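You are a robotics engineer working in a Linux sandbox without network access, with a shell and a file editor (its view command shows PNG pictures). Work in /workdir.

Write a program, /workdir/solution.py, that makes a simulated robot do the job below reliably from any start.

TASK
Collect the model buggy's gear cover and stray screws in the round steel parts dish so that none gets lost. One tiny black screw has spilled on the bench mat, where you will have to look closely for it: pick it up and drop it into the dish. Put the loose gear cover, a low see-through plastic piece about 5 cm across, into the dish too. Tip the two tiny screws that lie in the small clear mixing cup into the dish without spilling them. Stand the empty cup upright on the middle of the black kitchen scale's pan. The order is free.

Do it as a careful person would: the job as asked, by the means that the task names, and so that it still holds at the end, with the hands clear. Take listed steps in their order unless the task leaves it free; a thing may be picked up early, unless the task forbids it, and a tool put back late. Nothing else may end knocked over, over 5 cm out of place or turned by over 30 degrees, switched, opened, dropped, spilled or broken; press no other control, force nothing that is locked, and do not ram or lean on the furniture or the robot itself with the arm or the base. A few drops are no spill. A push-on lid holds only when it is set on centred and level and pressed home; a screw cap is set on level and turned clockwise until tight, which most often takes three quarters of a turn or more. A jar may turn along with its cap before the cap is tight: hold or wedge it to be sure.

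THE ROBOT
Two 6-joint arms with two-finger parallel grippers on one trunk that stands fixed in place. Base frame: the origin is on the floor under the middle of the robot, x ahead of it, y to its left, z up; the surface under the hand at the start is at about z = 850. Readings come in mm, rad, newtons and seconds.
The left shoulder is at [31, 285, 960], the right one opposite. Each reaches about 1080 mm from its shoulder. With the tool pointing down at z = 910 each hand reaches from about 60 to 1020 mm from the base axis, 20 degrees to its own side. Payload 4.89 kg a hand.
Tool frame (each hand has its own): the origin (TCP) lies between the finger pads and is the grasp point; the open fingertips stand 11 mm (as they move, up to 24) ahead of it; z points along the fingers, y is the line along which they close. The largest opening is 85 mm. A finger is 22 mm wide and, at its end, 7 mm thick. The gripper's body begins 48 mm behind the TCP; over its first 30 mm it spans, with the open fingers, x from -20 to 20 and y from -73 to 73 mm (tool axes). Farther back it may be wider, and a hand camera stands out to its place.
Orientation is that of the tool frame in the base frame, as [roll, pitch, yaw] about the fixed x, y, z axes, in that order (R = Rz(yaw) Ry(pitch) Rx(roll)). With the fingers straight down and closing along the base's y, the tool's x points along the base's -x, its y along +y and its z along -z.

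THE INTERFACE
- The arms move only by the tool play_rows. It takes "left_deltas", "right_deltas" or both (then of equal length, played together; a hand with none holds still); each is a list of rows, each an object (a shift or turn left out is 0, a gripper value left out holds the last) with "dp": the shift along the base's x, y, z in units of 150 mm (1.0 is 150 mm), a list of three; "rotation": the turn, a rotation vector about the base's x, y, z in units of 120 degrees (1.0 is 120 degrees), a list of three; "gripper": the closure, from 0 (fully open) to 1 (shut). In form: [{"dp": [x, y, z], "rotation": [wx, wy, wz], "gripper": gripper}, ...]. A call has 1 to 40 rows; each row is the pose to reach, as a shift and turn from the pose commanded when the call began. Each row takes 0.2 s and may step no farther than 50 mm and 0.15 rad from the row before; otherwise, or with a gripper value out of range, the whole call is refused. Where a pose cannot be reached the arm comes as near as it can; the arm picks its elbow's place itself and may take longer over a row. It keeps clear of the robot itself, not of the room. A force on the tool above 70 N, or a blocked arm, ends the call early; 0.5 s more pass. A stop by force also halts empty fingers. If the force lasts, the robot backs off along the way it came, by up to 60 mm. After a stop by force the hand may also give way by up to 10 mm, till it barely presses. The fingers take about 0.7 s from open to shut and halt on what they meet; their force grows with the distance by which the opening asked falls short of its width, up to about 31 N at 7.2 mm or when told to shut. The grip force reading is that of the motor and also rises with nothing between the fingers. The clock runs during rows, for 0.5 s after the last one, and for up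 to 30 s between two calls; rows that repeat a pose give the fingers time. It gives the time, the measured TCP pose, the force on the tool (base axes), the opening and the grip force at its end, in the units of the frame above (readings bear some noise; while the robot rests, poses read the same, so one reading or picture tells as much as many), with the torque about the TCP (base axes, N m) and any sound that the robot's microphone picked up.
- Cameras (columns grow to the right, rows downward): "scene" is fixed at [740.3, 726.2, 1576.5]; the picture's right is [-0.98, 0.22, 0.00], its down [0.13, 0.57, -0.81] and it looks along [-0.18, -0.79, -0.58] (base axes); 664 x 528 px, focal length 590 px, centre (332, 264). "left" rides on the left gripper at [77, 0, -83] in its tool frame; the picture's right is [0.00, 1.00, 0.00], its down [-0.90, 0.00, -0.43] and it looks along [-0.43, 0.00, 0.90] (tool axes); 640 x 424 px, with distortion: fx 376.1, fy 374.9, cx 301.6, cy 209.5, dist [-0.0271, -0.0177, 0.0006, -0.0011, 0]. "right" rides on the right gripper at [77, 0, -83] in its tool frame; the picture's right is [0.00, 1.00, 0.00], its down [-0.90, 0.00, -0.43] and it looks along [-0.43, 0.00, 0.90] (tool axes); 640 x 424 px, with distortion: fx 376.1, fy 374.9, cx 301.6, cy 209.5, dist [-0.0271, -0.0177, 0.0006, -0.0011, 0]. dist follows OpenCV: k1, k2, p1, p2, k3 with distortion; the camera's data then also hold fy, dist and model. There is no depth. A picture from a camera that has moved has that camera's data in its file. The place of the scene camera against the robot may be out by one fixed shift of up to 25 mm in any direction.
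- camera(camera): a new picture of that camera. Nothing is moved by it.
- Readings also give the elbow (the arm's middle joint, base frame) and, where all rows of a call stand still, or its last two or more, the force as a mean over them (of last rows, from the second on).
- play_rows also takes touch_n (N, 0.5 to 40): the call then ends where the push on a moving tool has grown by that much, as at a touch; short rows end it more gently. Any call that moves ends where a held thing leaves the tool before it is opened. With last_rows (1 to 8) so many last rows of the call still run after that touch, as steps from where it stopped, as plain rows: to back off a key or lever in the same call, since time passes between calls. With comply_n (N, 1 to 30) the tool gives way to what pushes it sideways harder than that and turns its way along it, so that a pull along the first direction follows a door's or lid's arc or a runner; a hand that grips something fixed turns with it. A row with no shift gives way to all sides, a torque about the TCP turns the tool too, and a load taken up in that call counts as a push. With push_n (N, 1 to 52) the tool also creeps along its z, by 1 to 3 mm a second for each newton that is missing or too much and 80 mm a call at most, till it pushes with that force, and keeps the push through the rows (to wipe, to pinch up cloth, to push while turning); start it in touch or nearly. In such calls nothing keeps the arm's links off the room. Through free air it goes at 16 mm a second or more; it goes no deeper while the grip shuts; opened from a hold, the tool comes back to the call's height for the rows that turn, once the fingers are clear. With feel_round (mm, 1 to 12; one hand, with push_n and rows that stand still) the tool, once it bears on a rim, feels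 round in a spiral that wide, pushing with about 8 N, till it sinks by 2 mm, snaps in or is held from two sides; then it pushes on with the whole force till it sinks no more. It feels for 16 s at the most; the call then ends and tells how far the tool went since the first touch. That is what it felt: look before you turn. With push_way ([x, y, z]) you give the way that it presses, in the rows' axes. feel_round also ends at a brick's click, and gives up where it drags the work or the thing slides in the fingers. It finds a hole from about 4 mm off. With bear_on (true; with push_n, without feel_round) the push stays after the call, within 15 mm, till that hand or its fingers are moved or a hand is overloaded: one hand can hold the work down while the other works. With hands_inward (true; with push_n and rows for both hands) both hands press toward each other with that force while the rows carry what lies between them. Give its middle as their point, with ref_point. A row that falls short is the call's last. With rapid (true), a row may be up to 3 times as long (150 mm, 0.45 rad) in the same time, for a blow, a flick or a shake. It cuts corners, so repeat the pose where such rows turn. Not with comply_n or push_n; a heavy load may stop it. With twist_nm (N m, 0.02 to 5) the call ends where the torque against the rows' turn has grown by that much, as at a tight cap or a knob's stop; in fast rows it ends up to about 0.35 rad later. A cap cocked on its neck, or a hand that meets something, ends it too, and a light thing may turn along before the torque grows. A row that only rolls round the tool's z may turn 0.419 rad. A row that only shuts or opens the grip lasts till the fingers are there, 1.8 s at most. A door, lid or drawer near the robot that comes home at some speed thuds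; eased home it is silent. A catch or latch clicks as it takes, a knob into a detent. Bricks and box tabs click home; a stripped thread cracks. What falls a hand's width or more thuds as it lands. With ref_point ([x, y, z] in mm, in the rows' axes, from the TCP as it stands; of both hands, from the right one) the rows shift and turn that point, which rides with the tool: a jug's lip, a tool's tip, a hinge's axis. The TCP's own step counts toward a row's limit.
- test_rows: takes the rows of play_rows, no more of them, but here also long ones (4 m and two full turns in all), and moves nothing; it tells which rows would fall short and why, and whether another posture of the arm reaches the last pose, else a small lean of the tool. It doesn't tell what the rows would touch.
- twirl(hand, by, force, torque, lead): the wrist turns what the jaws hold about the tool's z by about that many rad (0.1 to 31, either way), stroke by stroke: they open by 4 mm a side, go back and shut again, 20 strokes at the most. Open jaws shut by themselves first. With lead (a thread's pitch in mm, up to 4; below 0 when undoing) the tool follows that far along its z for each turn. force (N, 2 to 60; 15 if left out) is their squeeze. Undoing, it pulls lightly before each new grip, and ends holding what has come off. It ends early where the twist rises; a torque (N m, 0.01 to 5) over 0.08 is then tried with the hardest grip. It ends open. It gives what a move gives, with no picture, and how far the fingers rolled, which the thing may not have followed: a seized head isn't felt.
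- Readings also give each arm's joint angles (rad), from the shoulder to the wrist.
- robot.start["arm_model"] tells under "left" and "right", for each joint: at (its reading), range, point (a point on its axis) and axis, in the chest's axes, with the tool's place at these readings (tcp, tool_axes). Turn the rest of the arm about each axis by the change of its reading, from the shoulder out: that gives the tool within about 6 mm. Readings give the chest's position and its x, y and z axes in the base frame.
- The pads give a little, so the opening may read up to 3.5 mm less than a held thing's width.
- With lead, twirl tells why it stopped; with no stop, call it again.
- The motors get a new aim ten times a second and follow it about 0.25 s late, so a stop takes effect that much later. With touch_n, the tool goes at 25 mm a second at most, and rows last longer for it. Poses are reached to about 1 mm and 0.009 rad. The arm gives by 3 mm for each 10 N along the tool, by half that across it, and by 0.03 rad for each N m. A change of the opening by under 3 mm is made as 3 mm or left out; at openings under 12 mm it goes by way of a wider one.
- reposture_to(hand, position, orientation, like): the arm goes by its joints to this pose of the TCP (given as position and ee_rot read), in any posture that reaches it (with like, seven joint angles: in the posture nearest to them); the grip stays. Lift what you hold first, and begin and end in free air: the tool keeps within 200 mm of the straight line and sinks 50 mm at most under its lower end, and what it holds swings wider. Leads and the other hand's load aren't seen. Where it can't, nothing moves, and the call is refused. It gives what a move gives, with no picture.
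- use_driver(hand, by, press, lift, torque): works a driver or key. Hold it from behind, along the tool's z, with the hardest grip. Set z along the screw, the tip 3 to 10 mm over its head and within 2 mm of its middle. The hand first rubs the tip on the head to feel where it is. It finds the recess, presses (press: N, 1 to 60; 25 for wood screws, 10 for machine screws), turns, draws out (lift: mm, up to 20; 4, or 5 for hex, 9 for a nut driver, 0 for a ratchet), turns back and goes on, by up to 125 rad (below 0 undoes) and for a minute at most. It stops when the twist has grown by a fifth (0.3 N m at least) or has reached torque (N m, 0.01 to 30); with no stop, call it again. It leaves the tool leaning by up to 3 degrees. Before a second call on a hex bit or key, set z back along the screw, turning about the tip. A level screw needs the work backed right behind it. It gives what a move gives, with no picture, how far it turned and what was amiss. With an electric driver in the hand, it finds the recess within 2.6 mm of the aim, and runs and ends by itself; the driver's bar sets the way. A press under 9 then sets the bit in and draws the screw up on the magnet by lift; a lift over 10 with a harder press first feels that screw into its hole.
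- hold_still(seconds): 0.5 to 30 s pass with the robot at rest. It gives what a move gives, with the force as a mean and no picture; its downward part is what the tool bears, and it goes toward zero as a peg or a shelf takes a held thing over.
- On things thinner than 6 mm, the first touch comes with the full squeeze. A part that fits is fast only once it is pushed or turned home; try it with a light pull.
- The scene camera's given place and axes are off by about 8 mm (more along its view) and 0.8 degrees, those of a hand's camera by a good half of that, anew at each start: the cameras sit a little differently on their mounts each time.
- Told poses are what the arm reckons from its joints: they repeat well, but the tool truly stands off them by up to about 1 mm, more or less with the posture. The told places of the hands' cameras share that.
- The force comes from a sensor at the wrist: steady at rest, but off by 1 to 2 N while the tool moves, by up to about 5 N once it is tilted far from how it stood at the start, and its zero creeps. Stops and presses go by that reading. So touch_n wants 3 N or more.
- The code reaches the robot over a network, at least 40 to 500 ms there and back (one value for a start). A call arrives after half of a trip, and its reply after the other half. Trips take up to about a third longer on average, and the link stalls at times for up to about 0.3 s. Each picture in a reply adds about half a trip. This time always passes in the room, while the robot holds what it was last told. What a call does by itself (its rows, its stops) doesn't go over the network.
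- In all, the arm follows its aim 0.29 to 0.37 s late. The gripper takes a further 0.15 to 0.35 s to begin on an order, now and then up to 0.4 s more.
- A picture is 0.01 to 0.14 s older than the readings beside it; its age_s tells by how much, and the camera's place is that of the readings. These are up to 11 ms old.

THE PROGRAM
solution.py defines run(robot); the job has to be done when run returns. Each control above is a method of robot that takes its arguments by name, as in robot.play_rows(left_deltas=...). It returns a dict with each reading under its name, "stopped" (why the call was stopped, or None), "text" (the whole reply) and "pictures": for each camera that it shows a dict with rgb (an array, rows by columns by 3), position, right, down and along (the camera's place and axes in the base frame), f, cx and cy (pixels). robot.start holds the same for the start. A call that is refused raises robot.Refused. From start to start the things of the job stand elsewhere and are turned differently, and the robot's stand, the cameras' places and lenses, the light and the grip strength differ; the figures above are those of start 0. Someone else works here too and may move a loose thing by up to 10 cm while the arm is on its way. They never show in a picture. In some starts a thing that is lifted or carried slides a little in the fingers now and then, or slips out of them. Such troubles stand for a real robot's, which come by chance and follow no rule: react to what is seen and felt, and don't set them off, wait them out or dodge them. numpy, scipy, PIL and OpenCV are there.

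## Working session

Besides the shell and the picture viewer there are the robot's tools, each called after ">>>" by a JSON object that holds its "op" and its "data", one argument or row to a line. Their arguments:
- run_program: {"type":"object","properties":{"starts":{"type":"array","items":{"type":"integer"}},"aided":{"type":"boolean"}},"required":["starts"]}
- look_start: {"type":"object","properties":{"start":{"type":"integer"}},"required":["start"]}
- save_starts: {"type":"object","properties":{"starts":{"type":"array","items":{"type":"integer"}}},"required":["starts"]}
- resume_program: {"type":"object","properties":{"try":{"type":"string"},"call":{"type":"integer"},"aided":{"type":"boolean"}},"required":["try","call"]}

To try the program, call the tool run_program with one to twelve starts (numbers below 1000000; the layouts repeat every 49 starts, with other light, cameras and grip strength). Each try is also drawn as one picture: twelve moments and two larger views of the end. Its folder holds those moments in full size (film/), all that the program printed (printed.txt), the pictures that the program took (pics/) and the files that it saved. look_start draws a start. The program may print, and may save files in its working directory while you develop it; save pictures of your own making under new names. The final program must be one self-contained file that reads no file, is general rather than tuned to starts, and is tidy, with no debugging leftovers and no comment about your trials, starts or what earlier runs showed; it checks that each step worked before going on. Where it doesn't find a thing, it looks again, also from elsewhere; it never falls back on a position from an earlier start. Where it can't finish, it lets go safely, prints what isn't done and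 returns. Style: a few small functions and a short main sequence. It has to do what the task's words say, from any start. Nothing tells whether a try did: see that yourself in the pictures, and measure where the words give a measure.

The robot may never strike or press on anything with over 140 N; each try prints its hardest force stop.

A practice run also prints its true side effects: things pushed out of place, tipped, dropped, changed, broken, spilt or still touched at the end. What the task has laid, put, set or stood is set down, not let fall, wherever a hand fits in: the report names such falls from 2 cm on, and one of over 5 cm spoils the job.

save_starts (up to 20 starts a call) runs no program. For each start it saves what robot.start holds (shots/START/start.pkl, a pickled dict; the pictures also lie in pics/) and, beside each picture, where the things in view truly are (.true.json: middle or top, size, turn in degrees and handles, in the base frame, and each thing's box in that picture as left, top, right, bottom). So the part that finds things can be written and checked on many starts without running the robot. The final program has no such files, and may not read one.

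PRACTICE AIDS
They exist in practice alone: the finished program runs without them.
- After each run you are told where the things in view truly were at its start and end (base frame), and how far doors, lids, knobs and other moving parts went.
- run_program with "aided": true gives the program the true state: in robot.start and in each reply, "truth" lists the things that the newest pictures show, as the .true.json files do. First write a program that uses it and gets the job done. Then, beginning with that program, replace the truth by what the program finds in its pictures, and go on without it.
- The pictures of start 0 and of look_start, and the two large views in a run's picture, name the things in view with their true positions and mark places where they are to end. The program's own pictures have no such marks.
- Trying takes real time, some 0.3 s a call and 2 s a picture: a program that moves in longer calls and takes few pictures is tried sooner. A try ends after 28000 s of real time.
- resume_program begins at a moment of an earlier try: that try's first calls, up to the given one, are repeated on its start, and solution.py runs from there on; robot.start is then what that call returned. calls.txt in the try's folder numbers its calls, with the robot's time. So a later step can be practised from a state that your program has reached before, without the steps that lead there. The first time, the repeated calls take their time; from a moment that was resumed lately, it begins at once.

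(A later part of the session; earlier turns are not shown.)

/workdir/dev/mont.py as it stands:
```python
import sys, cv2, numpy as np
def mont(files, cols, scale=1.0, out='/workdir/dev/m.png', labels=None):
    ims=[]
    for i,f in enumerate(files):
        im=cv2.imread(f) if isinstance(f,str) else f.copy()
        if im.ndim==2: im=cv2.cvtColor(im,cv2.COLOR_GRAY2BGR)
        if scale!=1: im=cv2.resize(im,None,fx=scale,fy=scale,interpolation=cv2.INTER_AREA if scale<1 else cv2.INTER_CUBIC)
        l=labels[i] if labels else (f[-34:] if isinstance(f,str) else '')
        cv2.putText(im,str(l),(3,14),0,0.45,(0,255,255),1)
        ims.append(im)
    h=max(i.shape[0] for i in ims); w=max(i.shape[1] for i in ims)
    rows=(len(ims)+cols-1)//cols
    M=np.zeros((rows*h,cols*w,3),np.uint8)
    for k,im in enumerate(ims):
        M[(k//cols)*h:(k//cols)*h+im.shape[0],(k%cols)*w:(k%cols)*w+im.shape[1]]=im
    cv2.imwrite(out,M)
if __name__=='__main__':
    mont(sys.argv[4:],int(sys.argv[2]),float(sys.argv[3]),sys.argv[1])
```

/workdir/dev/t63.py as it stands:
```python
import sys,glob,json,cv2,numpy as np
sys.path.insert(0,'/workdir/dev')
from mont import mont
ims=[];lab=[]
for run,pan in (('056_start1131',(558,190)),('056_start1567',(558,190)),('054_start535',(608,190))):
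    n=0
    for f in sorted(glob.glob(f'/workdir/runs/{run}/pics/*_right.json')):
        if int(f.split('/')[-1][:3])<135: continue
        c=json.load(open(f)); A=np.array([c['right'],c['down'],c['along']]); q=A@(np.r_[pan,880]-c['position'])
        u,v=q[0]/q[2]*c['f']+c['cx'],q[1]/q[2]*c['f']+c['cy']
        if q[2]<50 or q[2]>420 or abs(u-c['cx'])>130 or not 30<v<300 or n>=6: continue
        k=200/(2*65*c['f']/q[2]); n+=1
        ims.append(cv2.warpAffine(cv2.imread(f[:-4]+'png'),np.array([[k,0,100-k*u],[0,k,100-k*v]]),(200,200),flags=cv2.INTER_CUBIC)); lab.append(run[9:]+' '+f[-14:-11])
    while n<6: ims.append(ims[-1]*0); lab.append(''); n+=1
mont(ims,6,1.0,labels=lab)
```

View /workdir/dev/m.png

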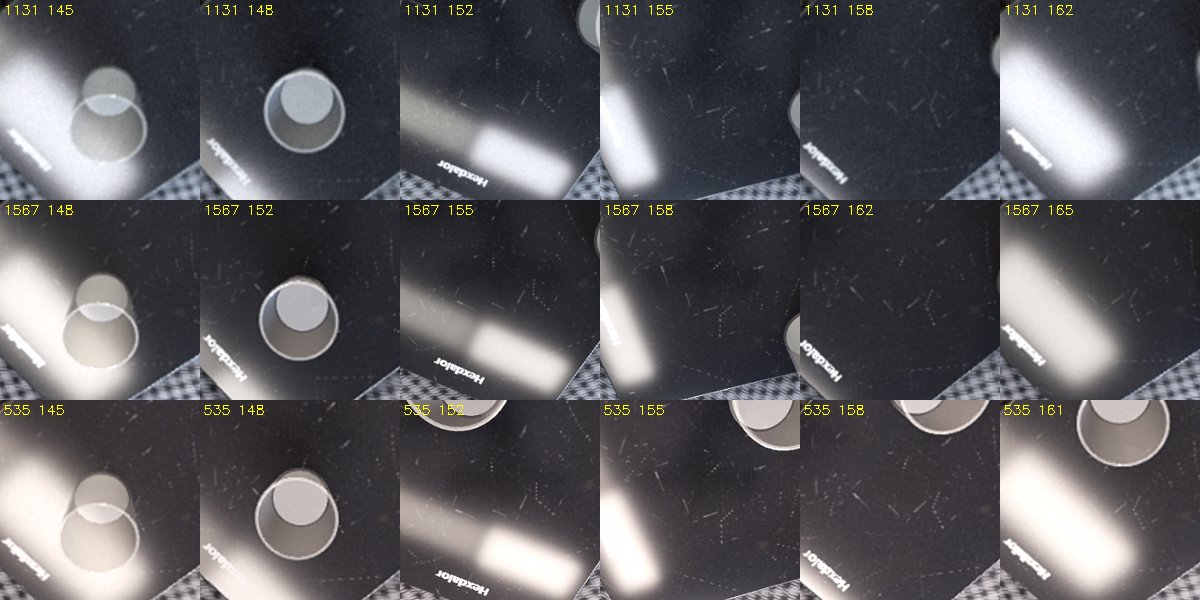

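>>> {"op": "run_program", "data": {
  "starts": [1683,1734,1784,1834,1884,1934,1985,2035,2085,2135,2186,2236]
}}

```text
start 1683: the program ran to its end; ended at 342 s after 172 calls; force stops 0; side effects: none; picture: runs/057_start1683/film.png
truly, at the start (base frame, mm): steel parts dish middle [565.0, -93.0, 871.0], turned -90.0 degrees; clear gear cover middle [980.0, 49.0, 858.0], turned 104.0 degrees; mixing cup middle [555.0, 74.0, 878.0], turned 151.0 degrees; kitchen scale pan top [558.0, 240.0, 868.0], turned -90.0 degrees; kitchen scale tare button middle [454.0, 185.0, 869.0], slid to -0.0 (shut 0.0, open 2.0); kitchen scale middle [540.0, 240.0, 859.0], turned -90.0 degrees
truly, at the end (base frame, mm): motor screw middle [588.0, -79.0, 866.0], turned 33.0 degrees; steel parts dish middle [565.0, -93.0, 871.0], turned -90.0 degrees; clear gear cover middle [558.0, -80.0, 873.0], turned 90.0 degrees; mixing cup middle [559.0, 239.0, 896.0], turned 170.0 degrees; cover screw middle [557.0, -105.0, 865.0], turned -15.0 degrees; cover screw middle [552.0, -106.0, 865.0], turned 138.0 degrees; kitchen scale pan top [558.0, 240.0, 868.0], turned -90.0 degrees
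truly, parts that move: kitchen scale tare button slides from 0 (shut) to 2 (open) mm: -0 at the start, -0 to -0 on the way, -0 at the end; front suspension arm turns from -2 (shut) to 11 (open) degrees: -0.1 at the start, -0.1 to -0.1 on the way, -0.1 at the end; tie rod slides from -7 (shut) to 7 (open) mm: -0 at the start, -0 to -0 on the way, -0 at the end; servo tester switch slides from 0 (shut) to 8 (open) mm: 0 at the start, 0 to 0 on the way, 0 at the end; servo tester knob turns from -70 (shut) to 70 (open) degrees: -0 at the start, -0 to -0 on the way, -0 at the end; steering bellcrank turns from -25 (shut) to 25 (open) degrees: -0 at the start, -0 to -0 on the way, -0 at the end; front suspension arm turns from -2 (shut) to 11 (open) degrees: -0.1 at the start, -0.1 to -0.1 on the way, -0.1 at the end; steering bellcrank turns from -25 (shut) to 25 (open) degrees: -0 at the start, -0 to -0 on the way, -0 at the end

start 1734: the program ran to its end; ended at 317 s after 169 calls; force stops 0; side effects: none; picture: runs/057_start1734/film.png
truly, at the start (base frame, mm): steel parts dish middle [454.0, -168.0, 871.0], turned 12.0 degrees; clear gear cover middle [699.0, 64.0, 858.0], turned -71.0 degrees; mixing cup middle [460.0, 86.0, 878.0], turned -61.0 degrees; kitchen scale pan top [508.0, 240.0, 868.0], turned -90.0 degrees; kitchen scale tare button middle [404.0, 185.0, 869.0], slid to -0.0 (shut 0.0, open 2.0); kitchen scale middle [490.0, 240.0, 859.0], turned -90.0 degrees; battery pack middle [660.0, -260.0, 858.0], turned -102.0 degrees; battery pack middle [665.0, -330.0, 858.0], turned -10.0 degrees; brushed motor middle [740.0, -170.0, 866.0], turned -90.0 degrees; brushed motor middle [755.0, -225.0, 866.0], turned -90.0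 degrees; battery pack middle [730.0, -300.0, 858.0], turned -82.0 degrees; front suspension arm middle [688.0, 187.0, 875.0], turned to -0.1 degrees (shut -2.0, open 11.0); ribbed front wheel middle [690.0, 150.0, 877.0], turned 0.0 degrees; front suspension arm middle [686.0, 264.0, 875.0], turned to -0.1 degrees (shut -2.0, open 11.0); tie rod middle [705.0, 182.0, 877.0], slid to -0.0 (shut -7.0, open 7.0); steering rack middle [703.0, 226.0, 870.0], slid to -0.0 (shut -7.0, open 7.0)
truly, at the end (base frame, mm): motor screw middle [479.0, -154.0, 867.0], turned -149.0 degrees; steel parts dish middle [454.0, -168.0, 871.0], turned 12.0 degrees; clear gear cover middle [449.0, -152.0, 872.0], turned -88.0 degrees; mixing cup middle [510.0, 240.0, 896.0], turned -52.0 degrees; cover screw middle [440.0, -183.0, 865.0], turned -92.0 degrees; cover screw middle [454.0, -213.0, 865.0], turned 83.0 degrees; kitchen scale pan top [508.0, 240.0, 868.0], turned -90.0 degrees
truly, parts that move: kitchen scale tare button slides from 0 (shut) to 2 (open) mm: -0 at the start, -0 to -0 on the way, -0 at the end; front suspension arm turns from -2 (shut) to 11 (open) degrees: -0.1 at the start, -0.1 to -0.1 on the way, -0.1 at the end; front suspension arm turns from -2 (shut) to 11 (open) degrees: -0.1 at the start, -0.1 to -0.1 on the way, -0.1 at the end; tie rod slides from -7 (shut) to 7 (open) mm: -0 at the start, -0 to -0 on the way, -0 at the end; steering rack slides from -7 (shut) to 7 (open) mm: -0 at the start, -0 to -0 on the way, -0 at the end; front suspension arm turns from -2 (shut) to 11 (open) degrees: -0.1 at the start, -0.1 to -0.1 on the way, -0.1 at the end; servo tester switch slides from 0 (shut) to 8 (open) mm: 0 at the start, 0 to 0 on the way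, 0 at the end; servo tester knob turns from -70 (shut) to 70 (open) degrees: -0 at the start, -0 to -0 on the way, -0 at the end

start 1784: the program ran to its end; ended at 328 s after 168 calls; force stops 0; side effects: none; picture: runs/057_start1784/film.png
truly, at the start (base frame, mm): steel parts dish middle [495.0, -356.0, 871.0], turned 81.0 degrees; clear gear cover middle [961.0, -167.0, 858.0], turned 140.0 degrees; mixing cup middle [485.0, -62.0, 878.0], turned -93.0 degrees; kitchen scale pan top [558.0, 190.0, 868.0], turned -90.0 degrees; battery pack middle [710.0, -310.0, 858.0], turned -102.0 degrees; battery pack middle [715.0, -380.0, 858.0], turned -10.0 degrees; kitchen scale tare button middle [454.0, 135.0, 869.0], slid to -0.0 (shut 0.0, open 2.0); battery pack middle [780.0, -350.0, 858.0], turned -82.0 degrees; brushed motor middle [790.0, -220.0, 866.0], turned -90.0 degrees; brushed motor middle [805.0, -275.0, 866.0], turned -90.0 degrees; kitchen scale middle [540.0, 190.0, 859.0], turned -90.0 degrees
truly, at the end (base frame, mm): steel parts dish middle [495.0, -356.0, 871.0], turned 81.0 degrees; clear gear cover middle [490.0, -336.0, 873.0], turned 112.0 degrees; mixing cup middle [560.0, 191.0, 896.0], turned -82.0 degrees; kitchen scale pan top [558.0, 190.0, 868.0], turned -90.0 degrees
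truly, parts that move: kitchen scale tare button slides from 0 (shut) to 2 (open) mm: -0 at the start, -0 to -0 on the way, -0 at the end; servo tester switch slides from 0 (shut) to 8 (open) mm: 0 at the start, 0 to 0 on the way, 0 at the end; servo tester knob turns from -70 (shut) to 70 (open) degrees: -0 at the start, -0 to -0 on the way, -0 at the end; front suspension arm turns from -2 (shut) to 11 (open) degrees: -0.1 at the start, -0.1 to -0.1 on the way, -0.1 at the end; tie rod slides from -7 (shut) to 7 (open) mm: -0 at the start, -0 to -0 on the way, -0 at the end; steering bellcrank turns from -25 (shut) to 25 (open) degrees: -0 at the start, -0 to -0 on the way, -0 at the end; steering bellcrank turns from -25 (shut) to 25 (open) degrees: -0 at the start, -0 to -0 on the way, -0 at the end; front suspension arm turns from -2 (shut) to 11 (open) degrees: -0.1 at the start, -0.1 to -0.1 on the way, -0.1 at the end

start 1834: the program ran to its end; ended at 417 s after 207 calls; force stops 0; side effects: none; picture: runs/057_start1834/film.png
truly, at the start (base frame, mm): steel parts dish middle [515.0, -337.0, 871.0], turned -16.0 degrees; clear gear cover middle [671.0, 43.0, 858.0], turned 156.0 degrees; mixing cup middle [429.0, 51.0, 878.0], turned 65.0 degrees; kitchen scale pan top [558.0, 190.0, 868.0], turned -90.0 degrees; kitchen scale tare button middle [454.0, 135.0, 869.0], slid to -0.0 (shut 0.0, open 2.0); kitchen scale middle [540.0, 190.0, 859.0], turned -90.0 degrees; ribbed front wheel middle [740.0, 100.0, 877.0], turned 0.0 degrees; steering knuckle middle [740.0, 110.0, 877.0], turned to -0.0 degrees (shut -25.0, open 25.0); front suspension arm middle [738.0, 137.0, 875.0], turned to -0.1 degrees (shut -2.0, open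 11.0); front suspension arm middle [736.0, 214.0, 875.0], turned to -0.1 degrees (shut -2.0, open 11.0); tie rod middle [755.0, 132.0, 877.0], slid to -0.0 (shut -7.0, open 7.0); steering rack middle [752.0, 176.0, 870.0], slid to -0.0 (shut -7.0, open 7.0); ribbed front wheel middle [738.0, 248.0, 877.0], turned -3.0 degrees; tie rod middle [752.0, 219.0, 877.0], slid to -0.0 (shut -7.0, open 7.0); steering bellcrank middle [765.0, 166.0, 872.0], turned to -0.0 degrees (shut -25.0, open 25.0); steering bellcrank middle [764.0, 186.0, 872.0], turned to -0.0 degrees (shut -25.0, open 25.0)
truly, at the end (base frame, mm): steel parts dish middle [515.0, -337.0, 871.0], turned -16.0 degrees; clear gear cover middle [495.0, -335.0, 873.0], turned 129.0 degrees; mixing cup middle [558.0, 191.0, 896.0], turned 70.0 degrees; kitchen scale pan top [558.0, 190.0, 868.0], turned -90.0 degrees
truly, parts that move: kitchen scale tare button slides from 0 (shut) to 2 (open) mm: -0 at the start, -0 to -0 on the way, -0 at the end; steering knuckle turns from -25 (shut) to 25 (open) degrees: -0 at the start, -0 to -0 on the way, -0 at the end; front suspension arm turns from -2 (shut) to 11 (open) degrees: -0.1 at the start, -0.1 to -0.1 on the way, -0.1 at the end; front suspension arm turns from -2 (shut) to 11 (open) degrees: -0.1 at the start, -0.1 to -0.1 on the way, -0.1 at the end; tie rod slides from -7 (shut) to 7 (open) mm: -0 at the start, -0 to -0 on the way, -0 at the end; steering rack slides from -7 (shut) to 7 (open) mm: -0 at the start, -0 to -0 on the way, -0 at the end; steering bellcrank turns from -25 (shut) to 25 (open) degrees: -0 at the start, -0 to -0 on the way, -0 at the end; steering bellcrank turns from -25 (shut) to 25 (open) degrees: -0 at the start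, -0 to -0 on the way, -0 at the end
empty_cup: the cup does not stand empty on the middle of the pan

start 1884: the program ran to its end; ended at 391 s after 224 calls; force stops 0; side effects: none; picture: runs/057_start1884/film.png
truly, at the start (base frame, mm): steel parts dish middle [581.0, -156.0, 871.0], turned -103.0 degrees; clear gear cover middle [1032.0, -67.0, 858.0], turned 111.0 degrees; mixing cup middle [488.0, 18.0, 878.0], turned -178.0 degrees; kitchen scale pan top [558.0, 190.0, 868.0], turned -90.0 degrees; kitchen scale tare button middle [454.0, 135.0, 869.0], slid to -0.0 (shut 0.0, open 2.0); kitchen scale middle [540.0, 190.0, 859.0], turned -90.0 degrees; front suspension arm middle [738.0, 137.0, 875.0], turned to -0.1 degrees (shut -2.0, open 11.0); ribbed front wheel middle [740.0, 100.0, 877.0], turned 0.0 degrees; front suspension arm middle [736.0, 214.0, 875.0], turned to -0.1 degrees (shut -2.0, open 11.0); steering knuckle middle [738.0, 241.0, 877.0], turned to -0.0 degrees (shut -25.0, open 25.0)
truly, at the end (base frame, mm): steel parts dish middle [581.0, -156.0, 871.0], turned -103.0 degrees; clear gear cover middle [571.0, -141.0, 873.0], turned 140.0 degrees; mixing cup middle [559.0, 187.0, 896.0], turned -179.0 degrees; kitchen scale pan top [558.0, 190.0, 868.0], turned -90.0 degrees
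truly, parts that move: kitchen scale tare button slides from 0 (shut) to 2 (open) mm: -0 at the start, -0 to -0 on the way, -0 at the end; front suspension arm turns from -2 (shut) to 11 (open) degrees: -0.1 at the start, -0.1 to -0.1 on the way, -0.1 at the end; front suspension arm turns from -2 (shut) to 11 (open) degrees: -0.1 at the start, -0.1 to -0.1 on the way, -0.1 at the end; steering knuckle turns from -25 (shut) to 25 (open) degrees: -0 at the start, -0 to -0 on the way, -0 at the end; servo tester switch slides from 0 (shut) to 8 (open) mm: 0 at the start, 0 to 0 on the way, 0 at the end; servo tester knob turns from -70 (shut) to 70 (open) degrees: -0 at the start, -0 to -0 on the way, -0 at the end; front suspension arm turns from -2 (shut) to 11 (open) degrees: -0.1 at the start, -0.1 to -0.1 on the way, -0.1 at the end; tie rod slides from -7 (shut) to 7 (open) mm: -0 at the start, -0 to -0 on the way, -0 at the end
empty_cup: the cup does not stand empty on the middle of the pan

start 1934: the program ran to its end; ended at 333 s after 172 calls; force stops 0; side effects: none; picture: runs/057_start1934/film.png
truly, at the start (base frame, mm): steel parts dish middle [533.0, -215.0, 871.0], turned -22.0 degrees; clear gear cover middle [777.0, 47.0, 858.0], turned 63.0 degrees; mixing cup middle [653.0, -54.0, 878.0], turned -24.0 degrees; kitchen scale pan top [608.0, 240.0, 868.0], turned -90.0 degrees; kitchen scale tare button middle [504.0, 185.0, 869.0], slid to -0.0 (shut 0.0, open 2.0); kitchen scale middle [590.0, 240.0, 859.0], turned -90.0 degrees
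truly, at the end (base frame, mm): motor screw middle [550.0, -207.0, 866.0], turned 149.0 degrees; steel parts dish middle [533.0, -215.0, 871.0], turned -22.0 degrees; clear gear cover middle [528.0, -234.0, 873.0], turned 75.0 degrees; mixing cup middle [608.0, 240.0, 896.0], turned 15.0 degrees; cover screw middle [584.0, -243.0, 865.0], turned 174.0 degrees; cover screw middle [535.0, -216.0, 865.0], turned -146.0 degrees; kitchen scale pan top [608.0, 240.0, 868.0], turned -90.0 degrees
truly, parts that move: kitchen scale tare button slides from 0 (shut) to 2 (open) mm: -0 at the start, -0 to -0 on the way, -0 at the end; front suspension arm turns from -2 (shut) to 11 (open) degrees: -0.1 at the start, -0.1 to -0.1 on the way, -0.1 at the end; tie rod slides from -7 (shut) to 7 (open) mm: -0 at the start, -0 to -0 on the way, -0 at the end; servo tester switch slides from 0 (shut) to 8 (open) mm: 0 at the start, 0 to 0 on the way, 0 at the end; servo tester knob turns from -70 (shut) to 70 (open) degrees: -0 at the start, -0 to -0 on the way, -0 at the end; steering rack slides from -7 (shut) to 7 (open) mm: -0 at the start, -0 to -0 on the way, -0 at the end; front suspension arm turns from -2 (shut) to 11 (open) degrees: -0.1 at the start, -0.1 to -0.1 on the way, -0.1 at the end; steering bellcrank turns from -25 (shut) to 25 (open) degrees: -0 at the start, -0 to -0 on the way, -0 at the end

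start 1985: the program ran to its end; ended at 395 s after 169 calls; force stops 0; side effects: none; picture: runs/057_start1985/film.png
truly, at the start (base frame, mm): steel parts dish middle [527.0, -226.0, 871.0], turned 168.0 degrees; clear gear cover middle [968.0, -163.0, 858.0], turned -145.0 degrees; mixing cup middle [663.0, 37.0, 878.0], turned 64.0 degrees; kitchen scale pan top [608.0, 190.0, 868.0], turned -90.0 degrees; kitchen scale tare button middle [504.0, 135.0, 869.0], slid to -0.0 (shut 0.0, open 2.0); kitchen scale middle [590.0, 190.0, 859.0], turned -90.0 degrees; battery pack middle [760.0, -310.0, 858.0], turned -102.0 degrees; battery pack middle [765.0, -380.0, 858.0], turned -10.0 degrees; battery pack middle [830.0, -350.0, 858.0], turned -82.0 degrees; brushed motor middle [840.0, -220.0, 866.0], turned -90.0 degrees; brushed motor middle [855.0, -275.0, 866.0], turned -90.0 degrees
truly, at the end (base frame, mm): steel parts dish middle [527.0, -226.0, 871.0], turned 168.0 degrees; clear gear cover middle [513.0, -218.0, 873.0], turned 174.0 degrees; mixing cup middle [607.0, 189.0, 896.0], turned 75.0 degrees; kitchen scale pan top [608.0, 190.0, 868.0], turned -90.0 degrees
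truly, parts that move: kitchen scale tare button slides from 0 (shut) to 2 (open) mm: -0 at the start, -0 to -0 on the way, -0 at the end; servo tester switch slides from 0 (shut) to 8 (open) mm: 0 at the start, 0 to 0 on the way, 0 at the end; servo tester knob turns from -70 (shut) to 70 (open) degrees: -0 at the start, -0 to -0 on the way, -0 at the end; front suspension arm turns from -2 (shut) to 11 (open) degrees: -0.1 at the start, -0.1 to -0.1 on the way, -0.1 at the end; tie rod slides from -7 (shut) to 7 (open) mm: -0 at the start, -0 to -0 on the way, -0 at the end; steering bellcrank turns from -25 (shut) to 25 (open) degrees: -0 at the start, -0 to -0 on the way, -0 at the end; steering bellcrank turns from -25 (shut) to 25 (open) degrees: -0 at the start, -0 to -0 on the way, -0 at the end; front suspension arm turns from -2 (shut) to 11 (open) degrees: -0.1 at the start, -0.1 to -0.1 on the way, -0.1 at the end

start 2035: the program ran to its end; ended at 339 s after 168 calls; force stops 0; side effects: none; picture: runs/057_start2035/film.png
truly, at the start (base frame, mm): steel parts dish middle [483.0, -249.0, 871.0], turned -107.0 degrees; clear gear cover middle [929.0, 62.0, 858.0], turned -65.0 degrees; mixing cup middle [582.0, -5.0, 878.0], turned 13.0 degrees; kitchen scale pan top [508.0, 240.0, 868.0], turned -90.0 degrees; kitchen scale tare button middle [404.0, 185.0, 869.0], slid to -0.0 (shut 0.0, open 2.0); kitchen scale middle [490.0, 240.0, 859.0], turned -90.0 degrees; battery pack middle [660.0, -260.0, 858.0], turned -102.0 degrees
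truly, at the end (base frame, mm): motor screw middle [516.0, -236.0, 866.0], turned 21.0 degrees; steel parts dish middle [483.0, -249.0, 871.0], turned -107.0 degrees; clear gear cover middle [466.0, -251.0, 873.0], turned -101.0 degrees; mixing cup middle [510.0, 241.0, 896.0], turned 30.0 degrees; cover screw middle [495.0, -262.0, 865.0], turned -54.0 degrees; cover screw middle [511.0, -301.0, 865.0], turned -75.0 degrees; kitchen scale pan top [508.0, 240.0, 868.0], turned -90.0 degrees
truly, parts that move: kitchen scale tare button slides from 0 (shut) to 2 (open) mm: -0 at the start, -0 to -0 on the way, -0 at the end; front suspension arm turns from -2 (shut) to 11 (open) degrees: -0.1 at the start, -0.1 to -0.1 on the way, -0.1 at the end; tie rod slides from -7 (shut) to 7 (open) mm: -0 at the start, -0 to -0 on the way, -0 at the end; servo tester switch slides from 0 (shut) to 8 (open) mm: 0 at the start, 0 to 0 on the way, 0 at the end; servo tester knob turns from -70 (shut) to 70 (open) degrees: -0 at the start, -0 to -0 on the way, -0 at the end; steering bellcrank turns from -25 (shut) to 25 (open) degrees: -0 at the start, -0 to -0 on the way, -0 at the end; front suspension arm turns from -2 (shut) to 11 (open) degrees: -0.1 at the start, -0.1 to -0.1 on the way, -0.1 at the end; drag link slides from -6 (shut) to 6 (open) mm: -0 at the start, -0 to -0 on the way, -0 at the end

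start 2085: the program ran to its end; ended at 306 s after 167 calls; force stops 0; side effects: none; picture: runs/057_start2085/film.png
truly, at the start (base frame, mm): steel parts dish middle [563.0, -439.0, 871.0], turned 25.0 degrees; clear gear cover middle [777.0, -57.0, 858.0], turned -36.0 degrees; mixing cup middle [507.0, -43.0, 878.0], turned 30.0 degrees; kitchen scale pan top [608.0, 140.0, 868.0], turned -90.0 degrees; kitchen scale tare button middle [504.0, 85.0, 869.0], slid to -0.0 (shut 0.0, open 2.0)
truly, at the end (base frame, mm): steel parts dish middle [563.0, -439.0, 871.0], turned 25.0 degrees; clear gear cover middle [555.0, -422.0, 873.0], turned -53.0 degrees; mixing cup middle [608.0, 140.0, 896.0], turned 35.0 degrees; kitchen scale pan top [608.0, 140.0, 868.0], turned -90.0 degrees
truly, parts that move: kitchen scale tare button slides from 0 (shut) to 2 (open) mm: -0 at the start, -0 to -0 on the way, -0 at the end; servo tester switch slides from 0 (shut) to 8 (open) mm: 0 at the start, 0 to 0 on the way, 0 at the end; servo tester knob turns from -70 (shut) to 70 (open) degrees: -0 at the start, -0 to -0 on the way, -0 at the end; front suspension arm turns from -2 (shut) to 11 (open) degrees: -0.1 at the start, -0.1 to -0.1 on the way, -0.1 at the end; tie rod slides from -7 (shut) to 7 (open) mm: -0 at the start, -0 to -0 on the way, -0 at the end; steering bellcrank turns from -25 (shut) to 25 (open) degrees: -0 at the start, -0 to -0 on the way, -0 at the end; steering bellcrank turns from -25 (shut) to 25 (open) degrees: -0 at the start, -0 to -0 on the way, -0 at the end; steering bellcrank turns from -25 (shut) to 25 (open) degrees: -0 at the start, -0 to -0 on the way, -0 at the end

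start 2135: the program ran to its end; ended at 309 s after 167 calls; force stops 0; side effects: none; picture: runs/057_start2135/film.png
truly, at the start (base frame, mm): steel parts dish middle [452.0, -401.0, 871.0], turned 3.0 degrees; clear gear cover middle [780.0, -163.0, 858.0], turned -105.0 degrees; mixing cup middle [491.0, -54.0, 878.0], turned -48.0 degrees; kitchen scale pan top [508.0, 190.0, 868.0], turned -90.0 degrees; kitchen scale tare button middle [404.0, 135.0, 869.0], slid to -0.0 (shut 0.0, open 2.0); kitchen scale middle [490.0, 190.0, 859.0], turned -90.0 degrees
truly, at the end (base frame, mm): steel parts dish middle [452.0, -401.0, 871.0], turned 3.0 degrees; clear gear cover middle [445.0, -389.0, 873.0], turned 156.0 degrees; mixing cup middle [510.0, 190.0, 896.0], turned -34.0 degrees; kitchen scale pan top [508.0, 190.0, 868.0], turned -90.0 degrees
truly, parts that move: kitchen scale tare button slides from 0 (shut) to 2 (open) mm: -0 at the start, -0 to -0 on the way, -0 at the end; servo tester switch slides from 0 (shut) to 8 (open) mm: 0 at the start, 0 to 0 on the way, 0 at the end; servo tester knob turns from -70 (shut) to 70 (open) degrees: -0 at the start, -0 to -0 on the way, -0 at the end; front suspension arm turns from -2 (shut) to 11 (open) degrees: -0.1 at the start, -0.1 to -0.1 on the way, -0.1 at the end; tie rod slides from -7 (shut) to 7 (open) mm: -0 at the start, -0 to -0 on the way, -0 at the end; front suspension arm turns from -2 (shut) to 11 (open) degrees: -0.1 at the start, -0.1 to -0.1 on the way, -0.1 at the end; drag link slides from -6 (shut) to 6 (open) mm: -0 at the start, -0 to -0 on the way, -0 at the end; steering bellcrank turns from -25 (shut) to 25 (open) degrees: -0 at the start,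 -0 to -0 on the way, -0 at the end

start 2186: the program ran to its end; ended at 305 s after 167 calls; force stops 0; side effects: none; picture: runs/057_start2186/film.png
truly, at the start (base frame, mm): steel parts dish middle [619.0, -66.0, 871.0], turned -36.0 degrees; clear gear cover middle [799.0, -150.0, 858.0], turned -13.0 degrees; mixing cup middle [442.0, -118.0, 878.0], turned 154.0 degrees; kitchen scale pan top [558.0, 190.0, 868.0], turned -90.0 degrees; battery pack middle [710.0, -310.0, 858.0], turned -102.0 degrees; kitchen scale tare button middle [454.0, 135.0, 869.0], slid to -0.0 (shut 0.0, open 2.0); battery pack middle [715.0, -380.0, 858.0], turned -10.0 degrees; brushed motor middle [790.0, -220.0, 866.0], turned -90.0 degrees; battery pack middle [780.0, -350.0, 858.0], turned -82.0 degrees; brushed motor middle [805.0, -275.0, 866.0], turned -90.0 degrees; kitchen scale middle [540.0, 190.0, 859.0], turned -90.0 degrees
truly, at the end (base frame, mm): steel parts dish middle [619.0, -66.0, 871.0], turned -36.0 degrees; clear gear cover middle [607.0, -58.0, 872.0], turned -29.0 degrees; mixing cup middle [561.0, 188.0, 896.0], turned 176.0 degrees; kitchen scale pan top [558.0, 190.0, 868.0], turned -90.0 degrees
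truly, parts that move: kitchen scale tare button slides from 0 (shut) to 2 (open) mm: -0 at the start, -0 to -0 on the way, -0 at the end; servo tester switch slides from 0 (shut) to 8 (open) mm: 0 at the start, 0 to 0 on the way, 0 at the end; servo tester knob turns from -70 (shut) to 70 (open) degrees: -0 at the start, -0 to -0 on the way, -0 at the end; front suspension arm turns from -2 (shut) to 11 (open) degrees: -0.1 at the start, -0.1 to -0.1 on the way, -0.1 at the end; tie rod slides from -7 (shut) to 7 (open) mm: -0 at the start, -0 to -0 on the way, -0 at the end; steering bellcrank turns from -25 (shut) to 25 (open) degrees: -0 at the start, -0 to -0 on the way, -0 at the end; steering rack slides from -7 (shut) to 7 (open) mm: -0 at the start, -0 to -0 on the way, -0 at the end; steering bellcrank turns from -25 (shut) to 25 (open) degrees: -0 at the start, -0 to -0 on the way, -0 at the end

start 2236: the program ran to its end; ended at 379 s after 172 calls; force stops 0; side effects: none; picture: runs/057_start2236/film.png
truly, at the start (base frame, mm): steel parts dish middle [529.0, -315.0, 871.0], turned 130.0 degrees; clear gear cover middle [1033.0, 209.0, 858.0], turned -96.0 degrees; mixing cup middle [615.0, -85.0, 878.0], turned 4.0 degrees; kitchen scale pan top [558.0, 240.0, 868.0], turned -90.0 degrees; kitchen scale tare button middle [454.0, 185.0, 869.0], slid to -0.0 (shut 0.0, open 2.0); battery pack middle [710.0, -260.0, 858.0], turned -102.0 degrees; battery pack middle [715.0, -330.0, 858.0], turned -10.0 degrees; battery pack middle [780.0, -300.0, 858.0], turned -82.0 degrees; kitchen scale middle [540.0, 240.0, 859.0], turned -90.0 degrees; brushed motor middle [790.0, -170.0, 866.0], turned -90.0 degrees; brushed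 motor middle [805.0, -225.0, 866.0], turned -90.0 degrees
truly, at the end (base frame, mm): motor screw middle [548.0, -313.0, 867.0], turned -168.0 degrees; steel parts dish middle [529.0, -315.0, 871.0], turned 130.0 degrees; clear gear cover middle [525.0, -303.0, 873.0], turned -128.0 degrees; mixing cup middle [559.0, 238.0, 896.0], turned 27.0 degrees; cover screw middle [520.0, -318.0, 865.0], turned -161.0 degrees; cover screw middle [546.0, -370.0, 866.0], turned -176.0 degrees; kitchen scale pan top [558.0, 240.0, 868.0], turned -90.0 degrees
truly, parts that move: kitchen scale tare button slides from 0 (shut) to 2 (open) mm: -0 at the start, -0 to -0 on the way, -0 at the end; front suspension arm turns from -2 (shut) to 11 (open) degrees: -0.1 at the start, -0.1 to -0.1 on the way, -0.1 at the end; tie rod slides from -7 (shut) to 7 (open) mm: -0 at the start, -0 to -0 on the way, -0 at the end; servo tester switch slides from 0 (shut) to 8 (open) mm: 0 at the start, 0 to 0 on the way, 0 at the end; servo tester knob turns from -70 (shut) to 70 (open) degrees: -0 at the start, -0 to -0 on the way, -0 at the end; steering rack slides from -7 (shut) to 7 (open) mm: -0 at the start, -0 to -0 on the way, -0 at the end; steering bellcrank turns from -25 (shut) to 25 (open) degrees: -0 at the start, -0 to -0 on the way, -0 at the end; front suspension arm turns from -2 (shut) to 11 (open) degrees: -0.1 at the start, -0.1 to -0.1 on the way, -0.1 at the end
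```

```bash
cd /workdir; python3 dev/endview.py 057 1683:565,-93 1734:454,-168 1784:495,-356 1834:515,-337 1884:581,-156 1934:533,-215 1985:527,-226 2035:483,-249 2085:563,-439 2135:452,-401 2186:619,-66 2236:529,-315; cp dev/m.png dev/m1.png; sed -i "s/for run,pan in .*/for run,pan in (('057_start1834',(558,190)),('057_start1884',(558,190))):/" dev/t63.py; python3 dev/t63.py; python3 -c "
import cv2,numpy as np
a=cv2.imread('/workdir/dev/m1.png');b=cv2.imread('/workdir/dev/m.png')
cv2.imwrite('/workdir/dev/m.png',np.vstack([a,b[:,:a.shape[1]]]))"
```

```text
(no output)
```

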